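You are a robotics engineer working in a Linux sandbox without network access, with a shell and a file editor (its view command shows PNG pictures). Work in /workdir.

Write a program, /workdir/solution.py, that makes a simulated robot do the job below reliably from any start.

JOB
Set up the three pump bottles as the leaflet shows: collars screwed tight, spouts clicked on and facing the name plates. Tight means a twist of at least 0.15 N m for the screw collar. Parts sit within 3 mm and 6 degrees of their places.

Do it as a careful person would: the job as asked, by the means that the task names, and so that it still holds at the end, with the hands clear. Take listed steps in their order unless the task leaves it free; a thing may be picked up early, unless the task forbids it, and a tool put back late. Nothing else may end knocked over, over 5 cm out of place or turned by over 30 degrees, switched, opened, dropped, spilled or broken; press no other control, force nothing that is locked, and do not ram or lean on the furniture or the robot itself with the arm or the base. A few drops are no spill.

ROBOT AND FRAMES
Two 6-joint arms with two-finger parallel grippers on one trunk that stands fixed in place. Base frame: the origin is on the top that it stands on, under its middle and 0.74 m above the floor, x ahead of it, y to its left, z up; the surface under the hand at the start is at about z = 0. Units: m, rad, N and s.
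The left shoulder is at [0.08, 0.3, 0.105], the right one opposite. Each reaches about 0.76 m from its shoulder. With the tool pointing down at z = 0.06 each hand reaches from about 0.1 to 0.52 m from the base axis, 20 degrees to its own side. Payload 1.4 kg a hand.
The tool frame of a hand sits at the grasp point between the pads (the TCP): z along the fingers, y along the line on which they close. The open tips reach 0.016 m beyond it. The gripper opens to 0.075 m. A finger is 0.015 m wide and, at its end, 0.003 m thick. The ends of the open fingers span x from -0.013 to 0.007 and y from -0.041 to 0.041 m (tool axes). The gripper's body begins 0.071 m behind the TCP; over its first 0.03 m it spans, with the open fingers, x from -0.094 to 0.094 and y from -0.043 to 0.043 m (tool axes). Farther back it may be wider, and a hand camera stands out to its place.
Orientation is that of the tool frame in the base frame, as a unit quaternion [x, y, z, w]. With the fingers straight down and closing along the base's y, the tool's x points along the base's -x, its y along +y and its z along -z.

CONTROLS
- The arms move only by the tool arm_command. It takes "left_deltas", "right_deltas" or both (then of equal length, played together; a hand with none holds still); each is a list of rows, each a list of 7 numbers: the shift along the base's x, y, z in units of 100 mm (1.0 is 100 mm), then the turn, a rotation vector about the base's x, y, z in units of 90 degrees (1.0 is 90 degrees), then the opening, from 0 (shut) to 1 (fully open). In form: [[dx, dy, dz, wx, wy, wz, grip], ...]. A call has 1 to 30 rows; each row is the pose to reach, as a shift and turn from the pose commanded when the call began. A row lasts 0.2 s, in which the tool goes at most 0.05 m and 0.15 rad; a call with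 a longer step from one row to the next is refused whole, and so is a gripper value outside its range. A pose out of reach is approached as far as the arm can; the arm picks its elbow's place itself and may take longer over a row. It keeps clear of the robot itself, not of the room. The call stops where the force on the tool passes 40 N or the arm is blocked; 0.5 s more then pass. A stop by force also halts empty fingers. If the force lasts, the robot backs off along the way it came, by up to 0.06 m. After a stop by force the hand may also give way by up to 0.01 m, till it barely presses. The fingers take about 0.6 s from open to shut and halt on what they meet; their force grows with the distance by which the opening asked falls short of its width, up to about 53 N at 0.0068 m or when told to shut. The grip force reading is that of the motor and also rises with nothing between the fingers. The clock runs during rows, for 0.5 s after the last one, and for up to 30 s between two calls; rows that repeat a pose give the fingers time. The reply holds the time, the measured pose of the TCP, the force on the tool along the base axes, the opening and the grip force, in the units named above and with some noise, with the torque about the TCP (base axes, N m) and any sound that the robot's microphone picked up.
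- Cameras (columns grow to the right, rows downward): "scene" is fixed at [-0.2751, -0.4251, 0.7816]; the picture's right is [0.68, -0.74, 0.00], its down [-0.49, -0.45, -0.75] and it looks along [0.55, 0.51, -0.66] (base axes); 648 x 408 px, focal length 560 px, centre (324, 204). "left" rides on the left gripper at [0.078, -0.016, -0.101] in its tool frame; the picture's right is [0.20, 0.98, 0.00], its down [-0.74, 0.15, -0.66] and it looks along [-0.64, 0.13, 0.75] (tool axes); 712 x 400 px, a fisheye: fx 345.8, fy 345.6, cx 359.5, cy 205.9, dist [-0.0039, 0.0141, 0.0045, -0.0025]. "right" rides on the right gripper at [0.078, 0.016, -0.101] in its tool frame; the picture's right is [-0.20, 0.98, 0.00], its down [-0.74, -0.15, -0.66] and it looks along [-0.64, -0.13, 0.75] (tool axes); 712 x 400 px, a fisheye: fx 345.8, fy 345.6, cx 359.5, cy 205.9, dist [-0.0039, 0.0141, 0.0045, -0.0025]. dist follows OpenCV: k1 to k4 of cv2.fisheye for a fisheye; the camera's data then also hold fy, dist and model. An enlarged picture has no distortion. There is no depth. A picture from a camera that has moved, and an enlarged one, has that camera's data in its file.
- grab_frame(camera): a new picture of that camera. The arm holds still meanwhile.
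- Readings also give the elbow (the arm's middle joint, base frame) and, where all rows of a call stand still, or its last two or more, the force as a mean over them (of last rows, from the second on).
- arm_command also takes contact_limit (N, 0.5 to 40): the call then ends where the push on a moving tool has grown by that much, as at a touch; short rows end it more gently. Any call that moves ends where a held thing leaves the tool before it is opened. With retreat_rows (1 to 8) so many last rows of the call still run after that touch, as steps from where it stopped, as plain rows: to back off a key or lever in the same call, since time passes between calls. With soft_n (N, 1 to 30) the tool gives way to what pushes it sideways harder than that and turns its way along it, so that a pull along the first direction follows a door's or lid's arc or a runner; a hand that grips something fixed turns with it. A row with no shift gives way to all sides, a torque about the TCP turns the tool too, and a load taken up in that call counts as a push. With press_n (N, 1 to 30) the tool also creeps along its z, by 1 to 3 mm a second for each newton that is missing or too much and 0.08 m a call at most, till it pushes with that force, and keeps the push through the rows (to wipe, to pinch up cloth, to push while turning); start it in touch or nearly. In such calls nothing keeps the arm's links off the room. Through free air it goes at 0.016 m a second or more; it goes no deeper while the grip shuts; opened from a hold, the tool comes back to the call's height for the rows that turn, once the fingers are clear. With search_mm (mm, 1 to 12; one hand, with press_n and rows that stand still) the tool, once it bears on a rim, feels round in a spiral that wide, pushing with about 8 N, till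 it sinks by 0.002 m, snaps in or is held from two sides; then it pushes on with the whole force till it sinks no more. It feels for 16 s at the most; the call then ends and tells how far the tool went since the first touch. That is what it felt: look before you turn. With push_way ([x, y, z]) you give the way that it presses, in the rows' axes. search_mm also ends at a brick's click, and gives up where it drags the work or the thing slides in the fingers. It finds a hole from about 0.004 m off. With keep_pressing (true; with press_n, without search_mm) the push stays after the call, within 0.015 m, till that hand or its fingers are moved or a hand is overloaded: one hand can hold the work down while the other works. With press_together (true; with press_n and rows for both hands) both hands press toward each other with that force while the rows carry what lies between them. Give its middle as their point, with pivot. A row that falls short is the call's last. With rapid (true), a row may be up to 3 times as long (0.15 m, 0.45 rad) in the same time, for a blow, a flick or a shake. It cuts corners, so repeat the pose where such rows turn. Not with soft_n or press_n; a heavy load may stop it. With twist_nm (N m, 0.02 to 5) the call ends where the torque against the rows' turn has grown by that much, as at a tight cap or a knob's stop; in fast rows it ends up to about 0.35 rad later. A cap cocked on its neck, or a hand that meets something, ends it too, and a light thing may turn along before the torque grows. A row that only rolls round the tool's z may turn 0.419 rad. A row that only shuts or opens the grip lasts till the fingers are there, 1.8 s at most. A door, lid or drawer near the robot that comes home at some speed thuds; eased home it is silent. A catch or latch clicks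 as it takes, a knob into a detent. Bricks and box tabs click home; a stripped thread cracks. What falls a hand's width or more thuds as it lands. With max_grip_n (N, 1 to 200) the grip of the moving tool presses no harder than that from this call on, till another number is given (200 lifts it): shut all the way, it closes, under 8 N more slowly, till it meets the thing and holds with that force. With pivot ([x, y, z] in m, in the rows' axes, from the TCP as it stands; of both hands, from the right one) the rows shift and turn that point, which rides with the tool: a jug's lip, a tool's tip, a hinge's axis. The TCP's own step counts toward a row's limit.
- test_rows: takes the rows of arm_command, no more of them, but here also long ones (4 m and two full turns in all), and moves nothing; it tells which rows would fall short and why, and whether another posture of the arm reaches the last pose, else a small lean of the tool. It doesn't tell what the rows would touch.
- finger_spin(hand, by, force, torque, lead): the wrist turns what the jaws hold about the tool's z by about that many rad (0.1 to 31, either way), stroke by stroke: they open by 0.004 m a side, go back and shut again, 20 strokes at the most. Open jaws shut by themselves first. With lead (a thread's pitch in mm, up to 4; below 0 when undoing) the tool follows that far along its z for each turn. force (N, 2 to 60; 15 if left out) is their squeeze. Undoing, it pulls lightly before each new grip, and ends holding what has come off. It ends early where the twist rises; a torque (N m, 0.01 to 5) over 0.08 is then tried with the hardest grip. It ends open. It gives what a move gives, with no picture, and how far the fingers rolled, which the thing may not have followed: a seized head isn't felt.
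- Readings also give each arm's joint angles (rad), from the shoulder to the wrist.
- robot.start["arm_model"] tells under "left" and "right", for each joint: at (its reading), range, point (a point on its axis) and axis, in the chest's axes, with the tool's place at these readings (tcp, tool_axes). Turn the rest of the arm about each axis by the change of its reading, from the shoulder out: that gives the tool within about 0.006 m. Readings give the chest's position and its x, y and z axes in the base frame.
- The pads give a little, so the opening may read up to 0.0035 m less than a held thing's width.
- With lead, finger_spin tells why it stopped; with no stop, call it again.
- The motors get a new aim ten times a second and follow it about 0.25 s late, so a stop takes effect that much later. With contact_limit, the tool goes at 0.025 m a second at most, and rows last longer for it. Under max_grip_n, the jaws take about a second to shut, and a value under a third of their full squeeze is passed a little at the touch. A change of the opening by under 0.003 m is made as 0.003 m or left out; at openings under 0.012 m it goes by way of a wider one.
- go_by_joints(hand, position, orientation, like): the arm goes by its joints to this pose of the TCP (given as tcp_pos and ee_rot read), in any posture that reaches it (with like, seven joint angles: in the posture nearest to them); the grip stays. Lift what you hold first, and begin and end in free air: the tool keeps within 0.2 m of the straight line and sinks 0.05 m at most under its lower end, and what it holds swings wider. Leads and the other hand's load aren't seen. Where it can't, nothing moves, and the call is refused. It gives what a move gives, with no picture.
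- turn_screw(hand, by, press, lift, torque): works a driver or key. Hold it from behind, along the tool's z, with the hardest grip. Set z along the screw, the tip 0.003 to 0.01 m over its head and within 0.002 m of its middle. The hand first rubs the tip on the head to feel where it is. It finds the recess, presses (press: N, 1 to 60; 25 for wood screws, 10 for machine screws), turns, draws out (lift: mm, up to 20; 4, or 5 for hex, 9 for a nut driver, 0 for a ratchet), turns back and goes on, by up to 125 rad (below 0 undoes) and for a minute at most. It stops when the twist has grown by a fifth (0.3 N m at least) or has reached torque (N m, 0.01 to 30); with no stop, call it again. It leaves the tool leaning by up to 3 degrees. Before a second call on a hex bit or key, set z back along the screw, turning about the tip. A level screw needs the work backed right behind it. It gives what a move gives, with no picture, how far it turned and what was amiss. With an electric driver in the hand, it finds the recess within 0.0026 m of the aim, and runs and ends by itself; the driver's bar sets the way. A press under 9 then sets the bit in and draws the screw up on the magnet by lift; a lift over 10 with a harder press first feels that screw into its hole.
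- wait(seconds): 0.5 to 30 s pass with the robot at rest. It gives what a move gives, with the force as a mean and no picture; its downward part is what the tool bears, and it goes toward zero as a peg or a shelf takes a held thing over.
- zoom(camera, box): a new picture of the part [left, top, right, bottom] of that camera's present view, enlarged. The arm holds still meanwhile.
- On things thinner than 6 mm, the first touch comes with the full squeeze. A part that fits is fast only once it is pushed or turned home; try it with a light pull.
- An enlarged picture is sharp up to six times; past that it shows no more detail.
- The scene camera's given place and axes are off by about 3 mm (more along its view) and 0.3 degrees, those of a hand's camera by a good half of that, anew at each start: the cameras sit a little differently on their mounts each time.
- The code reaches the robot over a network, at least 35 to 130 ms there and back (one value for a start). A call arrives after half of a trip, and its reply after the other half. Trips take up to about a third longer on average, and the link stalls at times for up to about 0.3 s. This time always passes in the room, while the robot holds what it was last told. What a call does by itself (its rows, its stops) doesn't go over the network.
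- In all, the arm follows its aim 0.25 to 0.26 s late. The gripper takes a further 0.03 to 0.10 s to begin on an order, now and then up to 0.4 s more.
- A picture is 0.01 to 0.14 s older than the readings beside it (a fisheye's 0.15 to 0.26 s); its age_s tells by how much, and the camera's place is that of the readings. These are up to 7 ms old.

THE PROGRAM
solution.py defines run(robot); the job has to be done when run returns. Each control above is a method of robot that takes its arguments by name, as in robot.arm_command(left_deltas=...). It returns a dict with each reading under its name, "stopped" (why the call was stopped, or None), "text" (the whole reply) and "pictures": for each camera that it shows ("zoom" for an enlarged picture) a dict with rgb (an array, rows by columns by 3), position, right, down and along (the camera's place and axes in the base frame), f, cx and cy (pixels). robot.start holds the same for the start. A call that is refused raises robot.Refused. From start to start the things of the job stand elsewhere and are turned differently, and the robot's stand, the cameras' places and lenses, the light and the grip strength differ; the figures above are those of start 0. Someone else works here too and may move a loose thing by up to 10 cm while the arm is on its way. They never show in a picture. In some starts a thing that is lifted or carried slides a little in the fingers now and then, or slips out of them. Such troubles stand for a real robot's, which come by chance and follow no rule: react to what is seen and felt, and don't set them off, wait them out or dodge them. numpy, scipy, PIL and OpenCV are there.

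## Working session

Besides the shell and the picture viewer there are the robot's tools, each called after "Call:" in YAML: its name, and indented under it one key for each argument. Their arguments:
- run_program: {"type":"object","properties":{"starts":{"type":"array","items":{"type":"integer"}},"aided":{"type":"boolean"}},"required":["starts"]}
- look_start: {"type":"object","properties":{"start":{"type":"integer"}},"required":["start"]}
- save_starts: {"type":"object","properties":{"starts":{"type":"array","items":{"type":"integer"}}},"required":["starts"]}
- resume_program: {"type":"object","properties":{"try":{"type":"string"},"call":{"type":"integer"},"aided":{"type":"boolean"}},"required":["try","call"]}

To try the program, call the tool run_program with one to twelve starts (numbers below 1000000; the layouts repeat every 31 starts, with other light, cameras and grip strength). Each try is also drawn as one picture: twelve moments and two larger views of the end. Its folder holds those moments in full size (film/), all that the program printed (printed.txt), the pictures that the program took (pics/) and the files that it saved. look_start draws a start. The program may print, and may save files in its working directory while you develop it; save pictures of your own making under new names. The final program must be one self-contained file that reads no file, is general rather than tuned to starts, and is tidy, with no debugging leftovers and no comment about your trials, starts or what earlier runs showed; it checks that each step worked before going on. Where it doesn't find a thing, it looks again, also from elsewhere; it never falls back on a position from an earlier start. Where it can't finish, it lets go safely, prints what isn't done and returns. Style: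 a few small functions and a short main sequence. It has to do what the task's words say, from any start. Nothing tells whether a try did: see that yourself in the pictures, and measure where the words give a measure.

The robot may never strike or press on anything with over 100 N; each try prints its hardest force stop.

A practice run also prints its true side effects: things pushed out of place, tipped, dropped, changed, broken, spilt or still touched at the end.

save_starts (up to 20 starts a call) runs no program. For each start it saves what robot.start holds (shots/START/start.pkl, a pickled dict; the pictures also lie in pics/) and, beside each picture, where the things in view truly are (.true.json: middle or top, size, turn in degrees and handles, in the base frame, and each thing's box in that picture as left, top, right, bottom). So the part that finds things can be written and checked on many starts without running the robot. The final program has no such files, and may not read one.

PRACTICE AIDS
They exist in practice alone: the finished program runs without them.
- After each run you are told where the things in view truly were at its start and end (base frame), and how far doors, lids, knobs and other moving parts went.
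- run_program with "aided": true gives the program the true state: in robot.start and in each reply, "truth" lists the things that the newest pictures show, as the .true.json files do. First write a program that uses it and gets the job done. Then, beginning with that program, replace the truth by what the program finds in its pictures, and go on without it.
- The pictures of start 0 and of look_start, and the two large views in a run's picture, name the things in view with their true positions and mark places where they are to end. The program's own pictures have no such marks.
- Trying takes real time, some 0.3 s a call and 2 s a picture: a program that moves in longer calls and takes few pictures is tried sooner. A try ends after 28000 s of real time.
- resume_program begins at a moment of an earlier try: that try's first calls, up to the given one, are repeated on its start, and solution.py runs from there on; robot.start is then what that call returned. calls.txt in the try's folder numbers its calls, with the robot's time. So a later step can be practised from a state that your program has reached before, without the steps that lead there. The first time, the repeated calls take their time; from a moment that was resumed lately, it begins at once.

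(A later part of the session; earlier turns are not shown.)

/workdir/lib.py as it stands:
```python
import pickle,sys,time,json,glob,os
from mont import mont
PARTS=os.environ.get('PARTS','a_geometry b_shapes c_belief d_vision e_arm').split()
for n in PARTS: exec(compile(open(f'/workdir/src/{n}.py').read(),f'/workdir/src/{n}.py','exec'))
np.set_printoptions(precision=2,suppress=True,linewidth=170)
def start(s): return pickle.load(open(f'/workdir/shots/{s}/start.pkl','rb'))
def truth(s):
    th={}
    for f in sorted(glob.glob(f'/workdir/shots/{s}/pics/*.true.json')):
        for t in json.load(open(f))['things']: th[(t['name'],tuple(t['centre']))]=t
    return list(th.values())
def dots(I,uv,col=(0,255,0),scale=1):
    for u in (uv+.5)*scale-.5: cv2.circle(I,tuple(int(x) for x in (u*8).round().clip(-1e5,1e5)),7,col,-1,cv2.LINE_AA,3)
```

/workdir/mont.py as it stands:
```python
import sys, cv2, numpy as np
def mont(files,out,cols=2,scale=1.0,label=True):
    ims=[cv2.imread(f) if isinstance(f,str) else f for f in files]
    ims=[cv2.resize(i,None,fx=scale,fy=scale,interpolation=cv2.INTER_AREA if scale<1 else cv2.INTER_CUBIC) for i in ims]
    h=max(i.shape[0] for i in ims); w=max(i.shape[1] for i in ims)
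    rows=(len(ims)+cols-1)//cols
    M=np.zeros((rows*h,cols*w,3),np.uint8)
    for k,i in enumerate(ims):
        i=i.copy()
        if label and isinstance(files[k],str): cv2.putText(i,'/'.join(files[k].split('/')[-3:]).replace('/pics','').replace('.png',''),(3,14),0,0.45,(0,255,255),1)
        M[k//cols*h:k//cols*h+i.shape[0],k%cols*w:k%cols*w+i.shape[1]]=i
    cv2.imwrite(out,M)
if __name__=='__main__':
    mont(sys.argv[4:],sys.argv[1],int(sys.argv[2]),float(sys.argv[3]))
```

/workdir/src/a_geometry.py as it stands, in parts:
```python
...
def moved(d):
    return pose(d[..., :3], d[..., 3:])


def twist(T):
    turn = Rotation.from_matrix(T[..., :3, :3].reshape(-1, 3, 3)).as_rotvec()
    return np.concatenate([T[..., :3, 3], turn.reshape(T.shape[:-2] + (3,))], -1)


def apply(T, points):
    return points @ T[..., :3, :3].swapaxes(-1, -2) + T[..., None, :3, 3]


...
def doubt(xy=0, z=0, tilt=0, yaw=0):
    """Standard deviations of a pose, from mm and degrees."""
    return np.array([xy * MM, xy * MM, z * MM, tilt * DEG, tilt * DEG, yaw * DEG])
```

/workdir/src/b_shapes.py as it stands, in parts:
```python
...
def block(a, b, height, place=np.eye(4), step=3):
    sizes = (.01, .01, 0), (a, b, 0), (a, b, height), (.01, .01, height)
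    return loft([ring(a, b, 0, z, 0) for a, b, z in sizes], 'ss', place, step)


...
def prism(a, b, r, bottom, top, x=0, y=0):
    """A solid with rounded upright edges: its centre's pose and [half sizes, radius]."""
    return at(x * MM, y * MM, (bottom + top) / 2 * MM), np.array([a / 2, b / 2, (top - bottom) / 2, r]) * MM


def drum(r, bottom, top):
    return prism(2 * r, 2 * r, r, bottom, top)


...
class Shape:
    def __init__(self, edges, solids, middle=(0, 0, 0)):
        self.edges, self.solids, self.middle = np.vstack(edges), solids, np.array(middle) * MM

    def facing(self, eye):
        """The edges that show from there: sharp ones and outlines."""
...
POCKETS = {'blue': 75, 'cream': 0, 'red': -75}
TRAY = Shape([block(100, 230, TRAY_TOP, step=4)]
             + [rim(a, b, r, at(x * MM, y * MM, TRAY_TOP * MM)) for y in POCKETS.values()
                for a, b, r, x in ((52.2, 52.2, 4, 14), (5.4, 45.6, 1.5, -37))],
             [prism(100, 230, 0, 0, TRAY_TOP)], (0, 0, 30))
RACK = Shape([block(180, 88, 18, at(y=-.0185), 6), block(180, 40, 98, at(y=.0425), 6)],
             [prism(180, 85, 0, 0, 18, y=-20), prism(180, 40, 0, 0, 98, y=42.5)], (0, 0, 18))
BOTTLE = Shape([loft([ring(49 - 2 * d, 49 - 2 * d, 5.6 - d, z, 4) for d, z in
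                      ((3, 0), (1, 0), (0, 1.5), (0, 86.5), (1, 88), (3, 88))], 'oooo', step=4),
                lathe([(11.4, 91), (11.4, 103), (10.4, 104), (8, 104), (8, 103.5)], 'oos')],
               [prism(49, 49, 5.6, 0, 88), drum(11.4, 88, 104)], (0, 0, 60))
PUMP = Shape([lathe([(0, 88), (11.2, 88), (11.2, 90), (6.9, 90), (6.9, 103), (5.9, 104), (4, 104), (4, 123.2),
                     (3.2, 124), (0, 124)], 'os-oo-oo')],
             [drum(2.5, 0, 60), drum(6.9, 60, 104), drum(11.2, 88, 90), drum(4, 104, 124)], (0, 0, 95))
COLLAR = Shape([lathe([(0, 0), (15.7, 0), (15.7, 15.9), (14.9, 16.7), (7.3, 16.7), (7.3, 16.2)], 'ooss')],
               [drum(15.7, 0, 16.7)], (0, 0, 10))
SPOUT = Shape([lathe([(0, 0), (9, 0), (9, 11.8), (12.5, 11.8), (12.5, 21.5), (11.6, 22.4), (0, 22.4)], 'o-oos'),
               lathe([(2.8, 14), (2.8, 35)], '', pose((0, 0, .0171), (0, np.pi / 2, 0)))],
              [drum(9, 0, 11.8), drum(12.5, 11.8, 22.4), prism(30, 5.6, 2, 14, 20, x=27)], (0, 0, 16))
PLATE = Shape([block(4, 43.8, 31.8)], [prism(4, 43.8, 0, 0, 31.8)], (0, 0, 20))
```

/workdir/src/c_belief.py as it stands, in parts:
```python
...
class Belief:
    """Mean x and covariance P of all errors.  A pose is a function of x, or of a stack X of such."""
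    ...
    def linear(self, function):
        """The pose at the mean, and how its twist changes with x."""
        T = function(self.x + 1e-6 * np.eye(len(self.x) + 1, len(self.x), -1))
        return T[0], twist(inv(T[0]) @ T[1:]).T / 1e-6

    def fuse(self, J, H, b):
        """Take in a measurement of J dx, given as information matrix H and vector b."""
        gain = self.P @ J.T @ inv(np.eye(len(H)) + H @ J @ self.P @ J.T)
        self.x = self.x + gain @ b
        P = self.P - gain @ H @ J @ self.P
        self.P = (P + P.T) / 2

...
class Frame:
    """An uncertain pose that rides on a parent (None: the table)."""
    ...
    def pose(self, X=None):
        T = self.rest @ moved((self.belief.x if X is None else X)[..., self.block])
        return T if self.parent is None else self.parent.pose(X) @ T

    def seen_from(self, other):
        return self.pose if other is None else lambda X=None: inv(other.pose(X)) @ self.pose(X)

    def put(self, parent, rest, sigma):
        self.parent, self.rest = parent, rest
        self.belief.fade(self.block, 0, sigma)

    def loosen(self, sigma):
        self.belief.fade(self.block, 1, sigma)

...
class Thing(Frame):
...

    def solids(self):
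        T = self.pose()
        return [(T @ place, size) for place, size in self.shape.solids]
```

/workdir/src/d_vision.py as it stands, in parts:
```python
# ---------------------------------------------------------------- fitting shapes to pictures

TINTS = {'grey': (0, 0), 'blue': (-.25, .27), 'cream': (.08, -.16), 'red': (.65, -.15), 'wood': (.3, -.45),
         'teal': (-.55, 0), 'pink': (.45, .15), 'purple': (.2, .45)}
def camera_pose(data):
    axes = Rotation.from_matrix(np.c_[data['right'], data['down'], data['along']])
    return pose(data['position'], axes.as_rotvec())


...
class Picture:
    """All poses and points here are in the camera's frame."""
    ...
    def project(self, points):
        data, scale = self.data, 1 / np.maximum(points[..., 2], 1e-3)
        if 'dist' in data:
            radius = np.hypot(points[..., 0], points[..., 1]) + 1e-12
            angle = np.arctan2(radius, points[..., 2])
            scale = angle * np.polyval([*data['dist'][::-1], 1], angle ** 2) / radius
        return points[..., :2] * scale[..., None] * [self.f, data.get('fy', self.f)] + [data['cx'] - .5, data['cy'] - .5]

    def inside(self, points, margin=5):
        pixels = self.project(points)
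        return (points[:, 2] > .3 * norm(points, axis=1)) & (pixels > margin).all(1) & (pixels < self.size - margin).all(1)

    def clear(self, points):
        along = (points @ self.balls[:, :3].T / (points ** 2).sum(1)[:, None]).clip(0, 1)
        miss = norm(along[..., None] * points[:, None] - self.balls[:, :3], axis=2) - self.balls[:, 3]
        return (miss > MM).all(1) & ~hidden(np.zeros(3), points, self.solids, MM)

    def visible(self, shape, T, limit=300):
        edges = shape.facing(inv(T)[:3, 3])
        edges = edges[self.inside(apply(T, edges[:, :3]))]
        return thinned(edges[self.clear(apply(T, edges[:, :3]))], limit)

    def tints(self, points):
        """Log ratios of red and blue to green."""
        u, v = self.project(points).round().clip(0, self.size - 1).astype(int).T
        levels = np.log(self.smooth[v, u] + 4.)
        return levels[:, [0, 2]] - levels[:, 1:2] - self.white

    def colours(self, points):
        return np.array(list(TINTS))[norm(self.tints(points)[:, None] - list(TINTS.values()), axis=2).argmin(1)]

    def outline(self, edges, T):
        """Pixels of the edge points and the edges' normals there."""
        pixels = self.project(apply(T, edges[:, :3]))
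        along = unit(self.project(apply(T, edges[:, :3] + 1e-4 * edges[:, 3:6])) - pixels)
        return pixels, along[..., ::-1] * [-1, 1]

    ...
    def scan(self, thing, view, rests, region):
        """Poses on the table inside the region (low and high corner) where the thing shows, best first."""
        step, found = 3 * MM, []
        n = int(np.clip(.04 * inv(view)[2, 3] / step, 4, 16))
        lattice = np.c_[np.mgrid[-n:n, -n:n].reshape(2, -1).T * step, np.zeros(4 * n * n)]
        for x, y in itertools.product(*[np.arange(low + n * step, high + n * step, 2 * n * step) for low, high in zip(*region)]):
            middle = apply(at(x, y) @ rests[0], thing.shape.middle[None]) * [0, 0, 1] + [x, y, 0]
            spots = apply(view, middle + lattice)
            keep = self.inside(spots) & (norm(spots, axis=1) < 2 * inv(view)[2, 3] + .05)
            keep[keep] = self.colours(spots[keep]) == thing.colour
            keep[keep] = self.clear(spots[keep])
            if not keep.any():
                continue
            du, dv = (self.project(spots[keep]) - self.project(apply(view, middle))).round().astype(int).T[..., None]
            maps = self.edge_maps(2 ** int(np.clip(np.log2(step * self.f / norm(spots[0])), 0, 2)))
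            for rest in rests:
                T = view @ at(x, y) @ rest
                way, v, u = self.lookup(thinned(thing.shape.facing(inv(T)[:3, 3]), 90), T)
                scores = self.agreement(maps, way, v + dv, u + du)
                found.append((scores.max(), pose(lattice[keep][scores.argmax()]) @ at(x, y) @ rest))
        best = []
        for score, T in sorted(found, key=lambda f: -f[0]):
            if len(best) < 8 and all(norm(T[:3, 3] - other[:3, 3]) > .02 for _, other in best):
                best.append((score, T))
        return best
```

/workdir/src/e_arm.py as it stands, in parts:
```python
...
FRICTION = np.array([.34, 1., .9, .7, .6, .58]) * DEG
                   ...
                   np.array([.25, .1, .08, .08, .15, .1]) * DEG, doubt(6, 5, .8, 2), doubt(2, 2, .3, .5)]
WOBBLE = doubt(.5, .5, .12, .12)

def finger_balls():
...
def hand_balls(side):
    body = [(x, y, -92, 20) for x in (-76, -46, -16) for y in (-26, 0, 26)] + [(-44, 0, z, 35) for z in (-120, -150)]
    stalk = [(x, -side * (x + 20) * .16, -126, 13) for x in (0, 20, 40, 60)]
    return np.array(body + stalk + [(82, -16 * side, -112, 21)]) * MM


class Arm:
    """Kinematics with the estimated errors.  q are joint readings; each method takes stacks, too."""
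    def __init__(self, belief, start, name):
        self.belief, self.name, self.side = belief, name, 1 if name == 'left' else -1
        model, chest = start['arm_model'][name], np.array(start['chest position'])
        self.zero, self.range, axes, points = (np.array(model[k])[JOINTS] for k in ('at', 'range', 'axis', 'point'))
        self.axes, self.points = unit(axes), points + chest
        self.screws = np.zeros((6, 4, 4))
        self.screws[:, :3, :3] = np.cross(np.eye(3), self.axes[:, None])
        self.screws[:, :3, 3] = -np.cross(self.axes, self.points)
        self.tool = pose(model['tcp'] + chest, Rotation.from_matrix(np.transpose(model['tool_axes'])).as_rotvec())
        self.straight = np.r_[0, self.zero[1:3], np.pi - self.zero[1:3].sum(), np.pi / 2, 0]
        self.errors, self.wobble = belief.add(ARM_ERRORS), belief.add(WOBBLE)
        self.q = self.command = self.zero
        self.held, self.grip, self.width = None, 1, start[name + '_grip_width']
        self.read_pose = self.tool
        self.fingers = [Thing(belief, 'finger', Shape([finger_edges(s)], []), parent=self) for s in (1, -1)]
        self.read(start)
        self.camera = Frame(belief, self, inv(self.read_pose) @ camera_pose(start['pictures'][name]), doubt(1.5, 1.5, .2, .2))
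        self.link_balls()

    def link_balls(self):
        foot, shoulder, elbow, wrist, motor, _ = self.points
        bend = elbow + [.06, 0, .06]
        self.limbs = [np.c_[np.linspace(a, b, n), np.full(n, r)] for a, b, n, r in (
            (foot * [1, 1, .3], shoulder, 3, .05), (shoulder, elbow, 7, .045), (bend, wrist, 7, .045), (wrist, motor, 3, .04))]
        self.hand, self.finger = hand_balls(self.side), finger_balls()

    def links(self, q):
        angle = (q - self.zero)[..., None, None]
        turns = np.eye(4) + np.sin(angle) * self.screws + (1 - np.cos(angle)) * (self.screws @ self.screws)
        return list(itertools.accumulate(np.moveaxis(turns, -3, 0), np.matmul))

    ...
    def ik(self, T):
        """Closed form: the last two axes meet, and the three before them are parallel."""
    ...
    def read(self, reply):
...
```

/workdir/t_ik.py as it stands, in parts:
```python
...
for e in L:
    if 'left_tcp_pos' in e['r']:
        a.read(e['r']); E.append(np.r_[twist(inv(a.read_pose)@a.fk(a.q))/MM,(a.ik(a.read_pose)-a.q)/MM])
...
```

View /tmp/m.png

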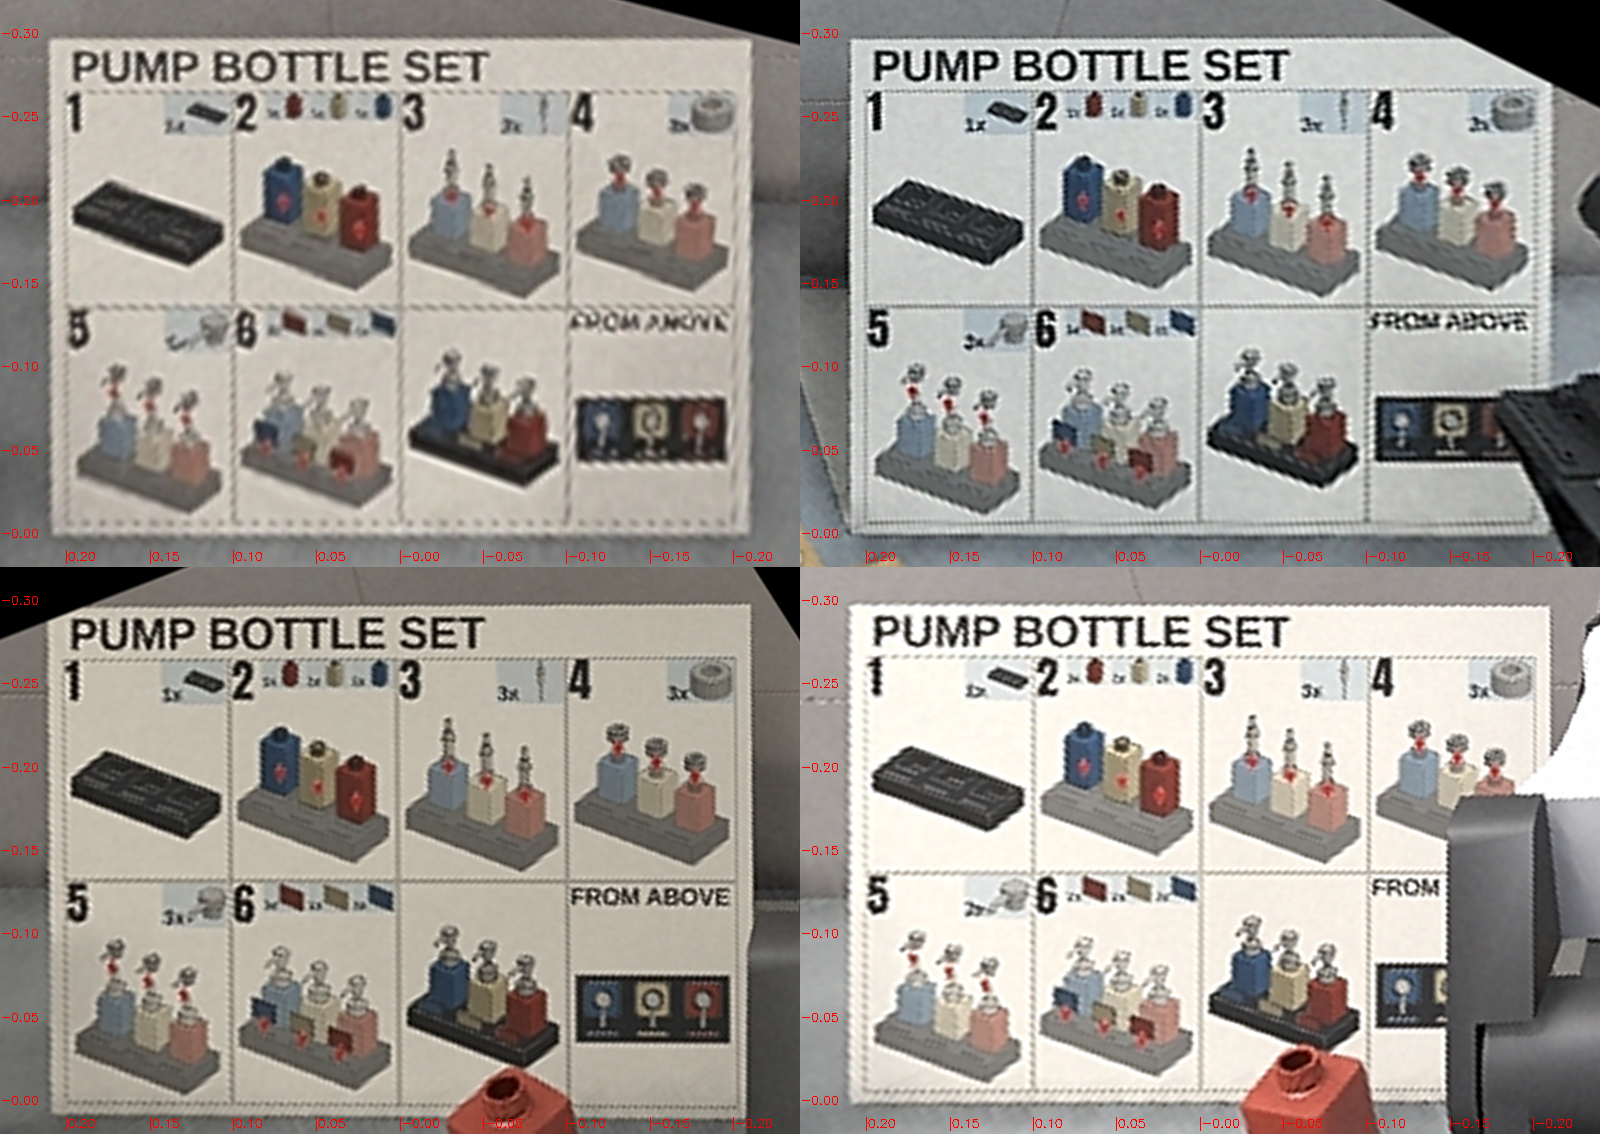

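View /tmp/m2.png

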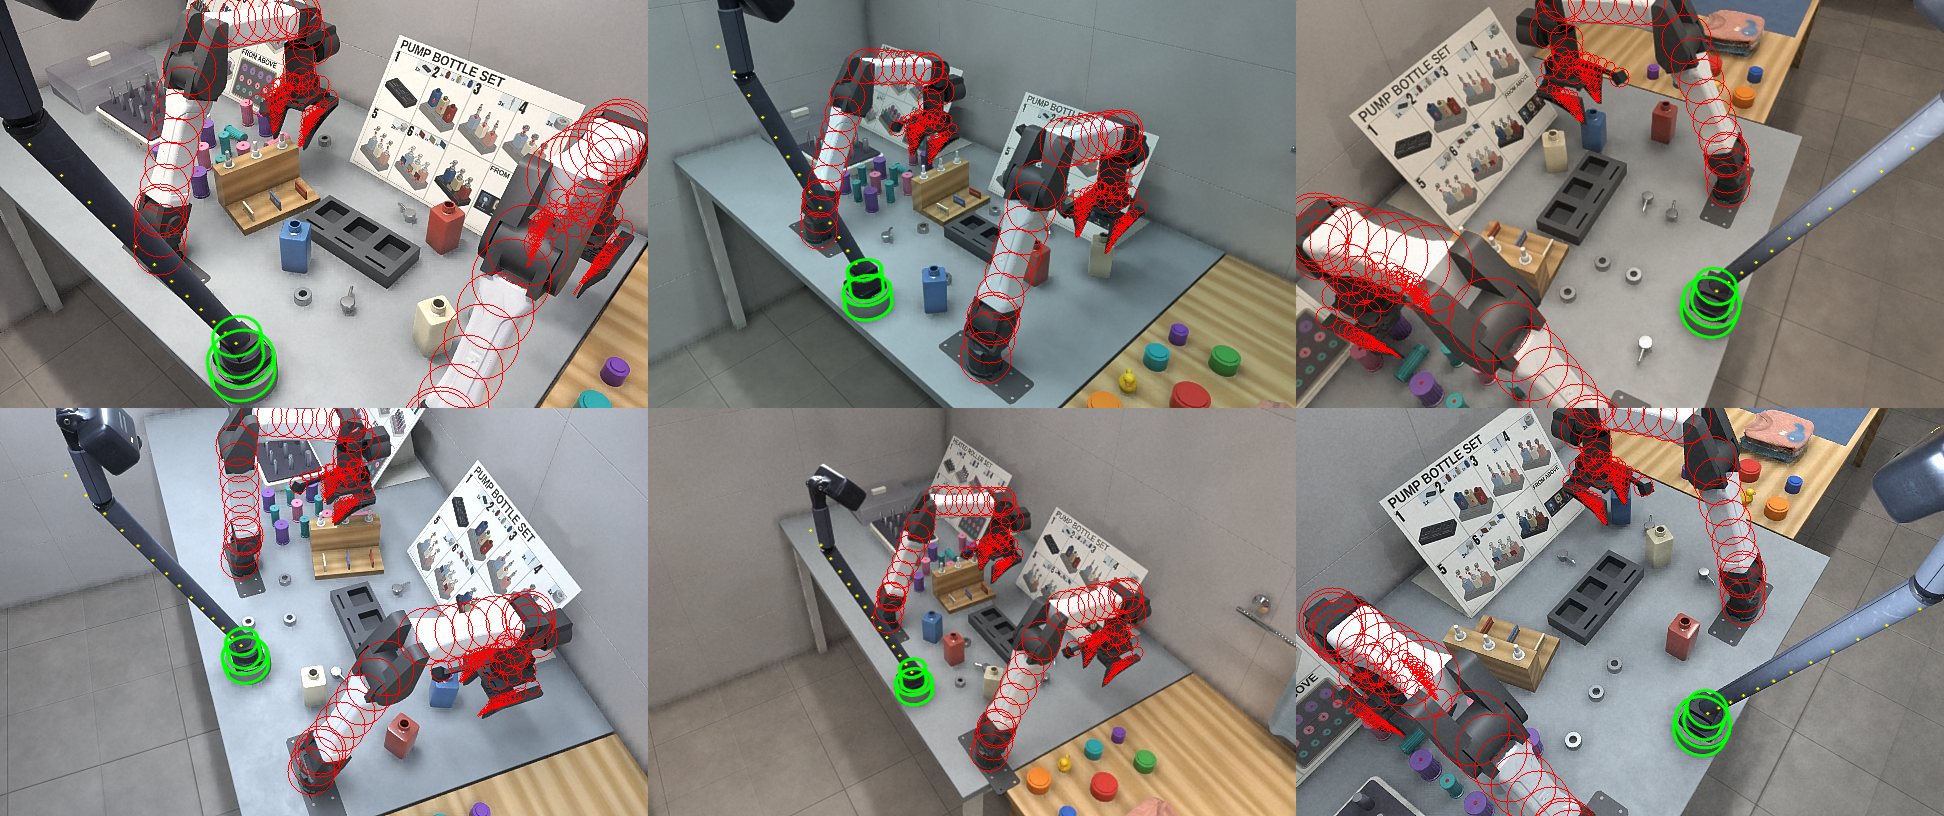

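```bash
cd /workdir; python3 - <<'E'
s=open('src/b_shapes.py').read()
s=s.rstrip('\n')+'''
LEAN = pose((0, 0, .006), (0, 30 * DEG, 0))
LEAFLET = Shape([block(.1, w, h, LEAN @ at(0, y * MM, z * MM), 12) for w, h, y, z in
                 ((420, 297, 0, 0), (200, 257, 100, 8), (200, 257, 0, 8), (400, 129, 0, 8), (90, 40, -150, 42))],
                [(LEAN @ at(.021, 0, .145), np.array([.02, .21, .152, 0]))], (8, 0, 20))
POLE = [drum(51, 0, 40), drum(36, 40, 95), (pose((-.078, 0, .31), (0, -18 * DEG, 0)), np.array([.022, .022, .26, .022])),
        prism(150, 140, 20, 550, 750, x=-115)]
# Left of the tray stand the things and the leaflet of another job.
NEIGHBOURS = [prism(340, 800, 0, 0, 70, 30, 733), (at(.2, .68) @ LEAFLET.solids[0][0], LEAFLET.solids[0][1])]
TABLE = np.array([[-.37, -.41], [.27, .45]])


'''
open('src/b_shapes.py','w').write(s)
s=open('src/e_arm.py').read()
i=s.index('    def link_balls'); j=s.index('    def links')
s=s[:i]+s[j:]
s=s.replace('''        self.link_balls()
''','''        foot, shoulder, elbow, wrist, motor, _ = self.points
        bend = elbow + [.06, 0, .06]
        self.limbs = [np.vstack([np.c_[np.linspace(a, b, n), np.full(n, r)] for a, b, n, r in limb]) for limb in (
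            [(foot * [1, 1, .5], shoulder, 2, .05)], [(shoulder, elbow, 7, .042)],
            [(elbow, bend, 2, .06), (bend, wrist, 6, .042)], [(wrist, motor, 3, .04)])]
        self.hand, self.finger = hand_balls(self.side), finger_balls()
''')
s=s.replace("self.held, self.grip, self.width = None, 1, start[name + '_grip_width']\n        self.read_pose = self.tool\n","self.lead = np.array([-FRICTION, FRICTION])\n        self.held, self.opening, self.synced = None, OPEN, False\n")
s=s.replace("WOBBLE =","OPEN = .075\nWOBBLE =")
open('src/e_arm.py','w').write(s)
E
cat > src/f_world.py <<'E'
# ---------------------------------------------------------------- what is where

class World:
    def __init__(self, robot):
        self.robot, self.belief = robot, Belief()
        self.arms = [Arm(self.belief, robot.start, name) for name in ('left', 'right')]
        self.scene = Frame(self.belief, None, camera_pose(robot.start['pictures']['scene']), doubt(3, 5, .3, .3))
        self.lenses = {name: Picture(data) for name, data in robot.start['pictures'].items()}
        self.things = []
        self.tray, self.rack = self.add('tray', TRAY), self.add('rack', RACK, 'wood')
        self.leaflet = self.add('leaflet', LEAFLET, None)
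        self.bottles = {c: self.add(c + ' bottle', BOTTLE, c) for c in POCKETS}
        self.pumps = [self.add('pump', PUMP) for _ in POCKETS]
        self.collars = [self.add('collar', COLLAR) for _ in POCKETS]
        self.spouts = [self.add('spout', SPOUT) for _ in POCKETS]
        self.plates = {c: self.add(c + ' name plate', PLATE, c) for c in POCKETS}

    def add(self, *description):
        self.things.append(Thing(self.belief, *description))
        return self.things[-1]

    def known(self):
        return [thing for thing in self.things if thing.known()]

    def solids(self, *without):
        solids = POLE + [solid for thing in self.known() if thing not in without for solid in thing.solids()]
        return solids + [(self.tray.pose() @ place, size) for place, size in NEIGHBOURS * self.tray.known()]

    def shoot(self, arm=None, point=None, radius=.05):
        """A picture from an arm's camera or the scene's, enlarged around a point if one is given."""
        name, camera = (arm.name, arm.camera) if arm else ('scene', self.scene)
        lens = self.lenses[name]
        if point is None:
            data = self.robot.grab_frame(camera=name)['pictures'][name]
        else:
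            spot = apply(inv(camera.pose()), point[None])
            half = np.clip(radius * lens.f / norm(spot), 60 if arm else 34, 195) * np.array([1 if arm else 1.588, 1])
            centre = lens.project(spot)[0].clip(half, lens.size - half)
            data = self.robot.zoom(camera=name, box=np.r_[centre - half, centre + half].tolist())['pictures']['zoom']
        picture = Picture(data)
        aim = inv((arm.read_pose if arm else np.eye(4)) @ camera.rest) @ camera_pose(data)
        picture.arm, picture.pose = arm, lambda X=None: camera.pose(X) @ aim
        self.block_view(picture)
        table = apply(inv(picture.pose()), np.mgrid[.05:.45:.01, -.35:.25:.01, :1].reshape(3, -1).T)
        table = table[picture.inside(table)]
        table = table[picture.clear(table)]
        if point is None and len(table) > 300:
            lens.white = np.median(picture.tints(table), 0)
        picture.white = lens.white
        return picture

    def block_view(self, picture, thing=None):
        """Tell the picture what may hide the thing."""
        view = inv(picture.pose())
        picture.solids = [(view @ place, size) for place, size in self.solids(thing)]
        balls = np.vstack([arm.balls(arm.q, arm.width) for arm in self.arms if thing not in arm.fingers])
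        balls[:, :3] = apply(view, balls[:, :3])
        picture.balls = balls[norm(balls[:, :3], axis=1) > balls[:, 3] + .03]

    def measure(self, picture, thing, slack=0):
        """Fit the thing and take that in if it agrees.  True, False, or None where too little shows."""
        T, J = self.belief.linear(thing.seen_from(picture))
        if not picture.inside(apply(T, thing.shape.edges[::7, :3])).any():
            return None
        self.block_view(picture, thing)
        S = J @ self.belief.P @ J.T
        fit = picture.fit(thing.shape, T, S + np.diag(np.square(slack * np.ones(6))))
        if fit is None:
            return None
        H, b, agreement = fit[:3]
        self.note(picture, thing, T, S, slack, fit)
        if agreement > (.65 if np.any(slack) else .5):
            thing.loosen(slack * np.ones(6))
            self.belief.fuse(J, H, b)
            return True
        return False

    def note(self, *a):
        pass

    def look(self, arm=None, point=None, radius=.05):
        """Refine everything from a new picture; returns for each thing whether it was there."""
        picture = self.shoot(arm, point, radius)
        things = (arm.fingers if arm else []) + [t for t in self.known() if t is not self.leaflet]
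        return {thing: self.measure(picture, thing) for thing in things}

    def find(self, picture, things, rests, region, least=.6):
        """Search the picture for lost things of one kind, and check each find in an enlarged picture."""
        self.block_view(picture)
        view, sample, ranked = inv(picture.pose()), things[0], []
        for _, T in picture.scan(sample, view, rests, region):
            fit = picture.fit(sample.shape, view @ T, np.diag(doubt(3, 1, .3, 4) ** 2))
            if fit is not None and fit[2] > least - .1:
                ranked.append((fit[2], T @ moved(fit[3] * [1, 1, 0, 0, 0, 1])))
        return sorted(ranked, key=lambda r: -r[0])


E
python3 - <<'E'
s=open('/workdir/src/c_belief.py').read()
s=s.replace('''    def solids(self):''','''    def known(self):
        return self.rest is not None and (not isinstance(self.parent, Thing) or self.parent.known())

    def solids(self):''')
open('/workdir/src/c_belief.py','w').write(s)
s=open('/workdir/src/d_vision.py').read()
s=s.replace("""            keep[keep] = self.colours(spots[keep]) == thing.colour
""","""            keep[keep] = np.isin(self.colours(spots[keep]), thing.colour or list(TINTS))
""")
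s=s.replace("np.clip(np.log2(step * self.f / norm(spots[0])), 0, 2)","np.clip(np.log2(step * self.f / norm(spots[0])), thing.shape.large, 2)")
open('/workdir/src/d_vision.py','w').write(s)
s=open('/workdir/src/b_shapes.py').read()
s=s.replace("np.array(middle) * MM\n","np.array(middle) * MM\n        self.large = np.ptp(self.edges[:, :3], axis=0).max() > .1\n")
open('/workdir/src/b_shapes.py','w').write(s)
E
sed -i 's/d_vision e_arm/d_vision e_arm f_world/' lib.py
cat > t_cal.py <<'E'
from lib import *
run=sys.argv[1]
L=pickle.load(open(f'runs/{run}/log.pkl','rb'))
class Fake:
    start=L[0]['r']
    def grab_frame(s,**k): return s.cur
    zoom=grab_frame
rb=Fake(); t0=time.time(); W=World(rb); notes=[]
W.note=lambda p,th,T,S,sl,f: notes.append((th,T,S,f))
tr=rb.start['truth']; tr=tr['things'] if isinstance(tr,dict) else tr
out=[]; first=True
for i,e in enumerate(L[1:]):
    r=e['r']
    if 'cmd' in e: [a for a in W.arms if a.name==e['hand']][0].command=[a for a in W.arms if a.name==e['hand']][0].ik(e['cmd'])
    if 'left_tcp_pos' in r:
        for a in W.arms: a.read(r)
    if not r.get('pictures'): continue
    rb.cur=r
    if e['tag']=='scene':
        p=W.shoot()
        for th,yaws,reg in ((W.tray,np.arange(-9,10,3),([.15,-.5],[.5,.45])),(W.rack,np.arange(-30,31,3),([.15,-.5],[.5,.45])),(W.leaflet,np.arange(-6,7,1.5),([.4,-.5],[.65,.3]))):
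            c=W.find(p,[th],at(yaw=yaws*DEG),reg); print(th.name,[(round(a,2),(T[:2,3]/MM).round()) for a,T in c]); th.put(None,c[0][1],doubt(8,.1,.05,2)); W.measure(p,th)
        reg=TABLE+W.tray.pose()[:2,3]
        for ths,yaws in [([b],np.arange(0,90,10)) for b in W.bottles.values()]+[(W.spouts,np.arange(0,360,10)),(W.collars,np.zeros(1))]:
            t1=time.time(); c=W.find(p,ths,at(yaw=yaws*DEG),reg); print(ths[0].name,[(round(a,2),(T[:2,3]/MM).round()) for a,T in c],time.time()-t1)
            for th,(a,T) in zip(ths,c): th.put(None,T,doubt(8,.1,.1,5)); W.measure(p,th)
        for k,x in enumerate((-.062,0,.062)):
            W.pumps[k].put(W.rack,at(x,.0424,.010),doubt(.7,.3,.5,0)); W.plates[['cream','blue','red'][k]].put(W.rack,at(x,-.0297,.008),doubt(.6,.3,1.5,1))
        print([(t['name'],t['centre'][:2]) for t in r['truth'] if 'plate' not in t['name'] and 'white' not in t['name']])
        continue
    a=[a for a in W.arms if a.name==e['hand']][0]; notes.clear(); t1=time.time()
    T0=a.pose(); keep=[]; sh=W.shoot
    W.shoot=lambda *x: keep.append(sh(*x)) or keep[-1]
    W.look(a,np.array([.3,0,0]) if e['tag']=='zoom' else None); W.shoot=sh
    print(i,a.name,e['tag'],twist(inv(T0)@a.pose())/[MM,MM,MM,DEG,DEG,DEG],' '.join(f'{th.name[:2]}{f[2]*100:.0f}' for th,T,S,f in notes),f'{time.time()-t1:.1f}s')
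    p=keep[0]; I=p.data['rgb'][...,::-1].copy()
    for th in a.fingers+W.known():
        W.block_view(p,th); T=inv(p.pose())@th.pose(); E=p.visible(th.shape,T)
        if len(E): dots(I,p.outline(E,T)[0])
    out.append(I[:400])
for th in W.known(): print(th.name,twist(th.pose())/[MM,MM,MM,DEG,DEG,DEG])
for a in W.arms: print(W.belief.x[a.errors].reshape(5,6)/[[DEG]*6,[1]*6,[DEG]*6,[MM]*3+[DEG]*3,[MM]*3+[DEG]*3],W.belief.x[a.camera.block]/[MM,MM,MM,DEG,DEG,DEG])
mont([out[i] for i in (0,1,2,7,10,20,31,32,33)],'/tmp/m.png',3,.9)
E
python3 t_cal.py 004_start7
```

```text
Traceback (most recent call last):
  File "/workdir/t_cal.py", line 10, in <module>
    tr=rb.start['truth']; tr=tr['things'] if isinstance(tr,dict) else tr
       ~~~~~~~~^^^^^^^^^
KeyError: 'truth'
```

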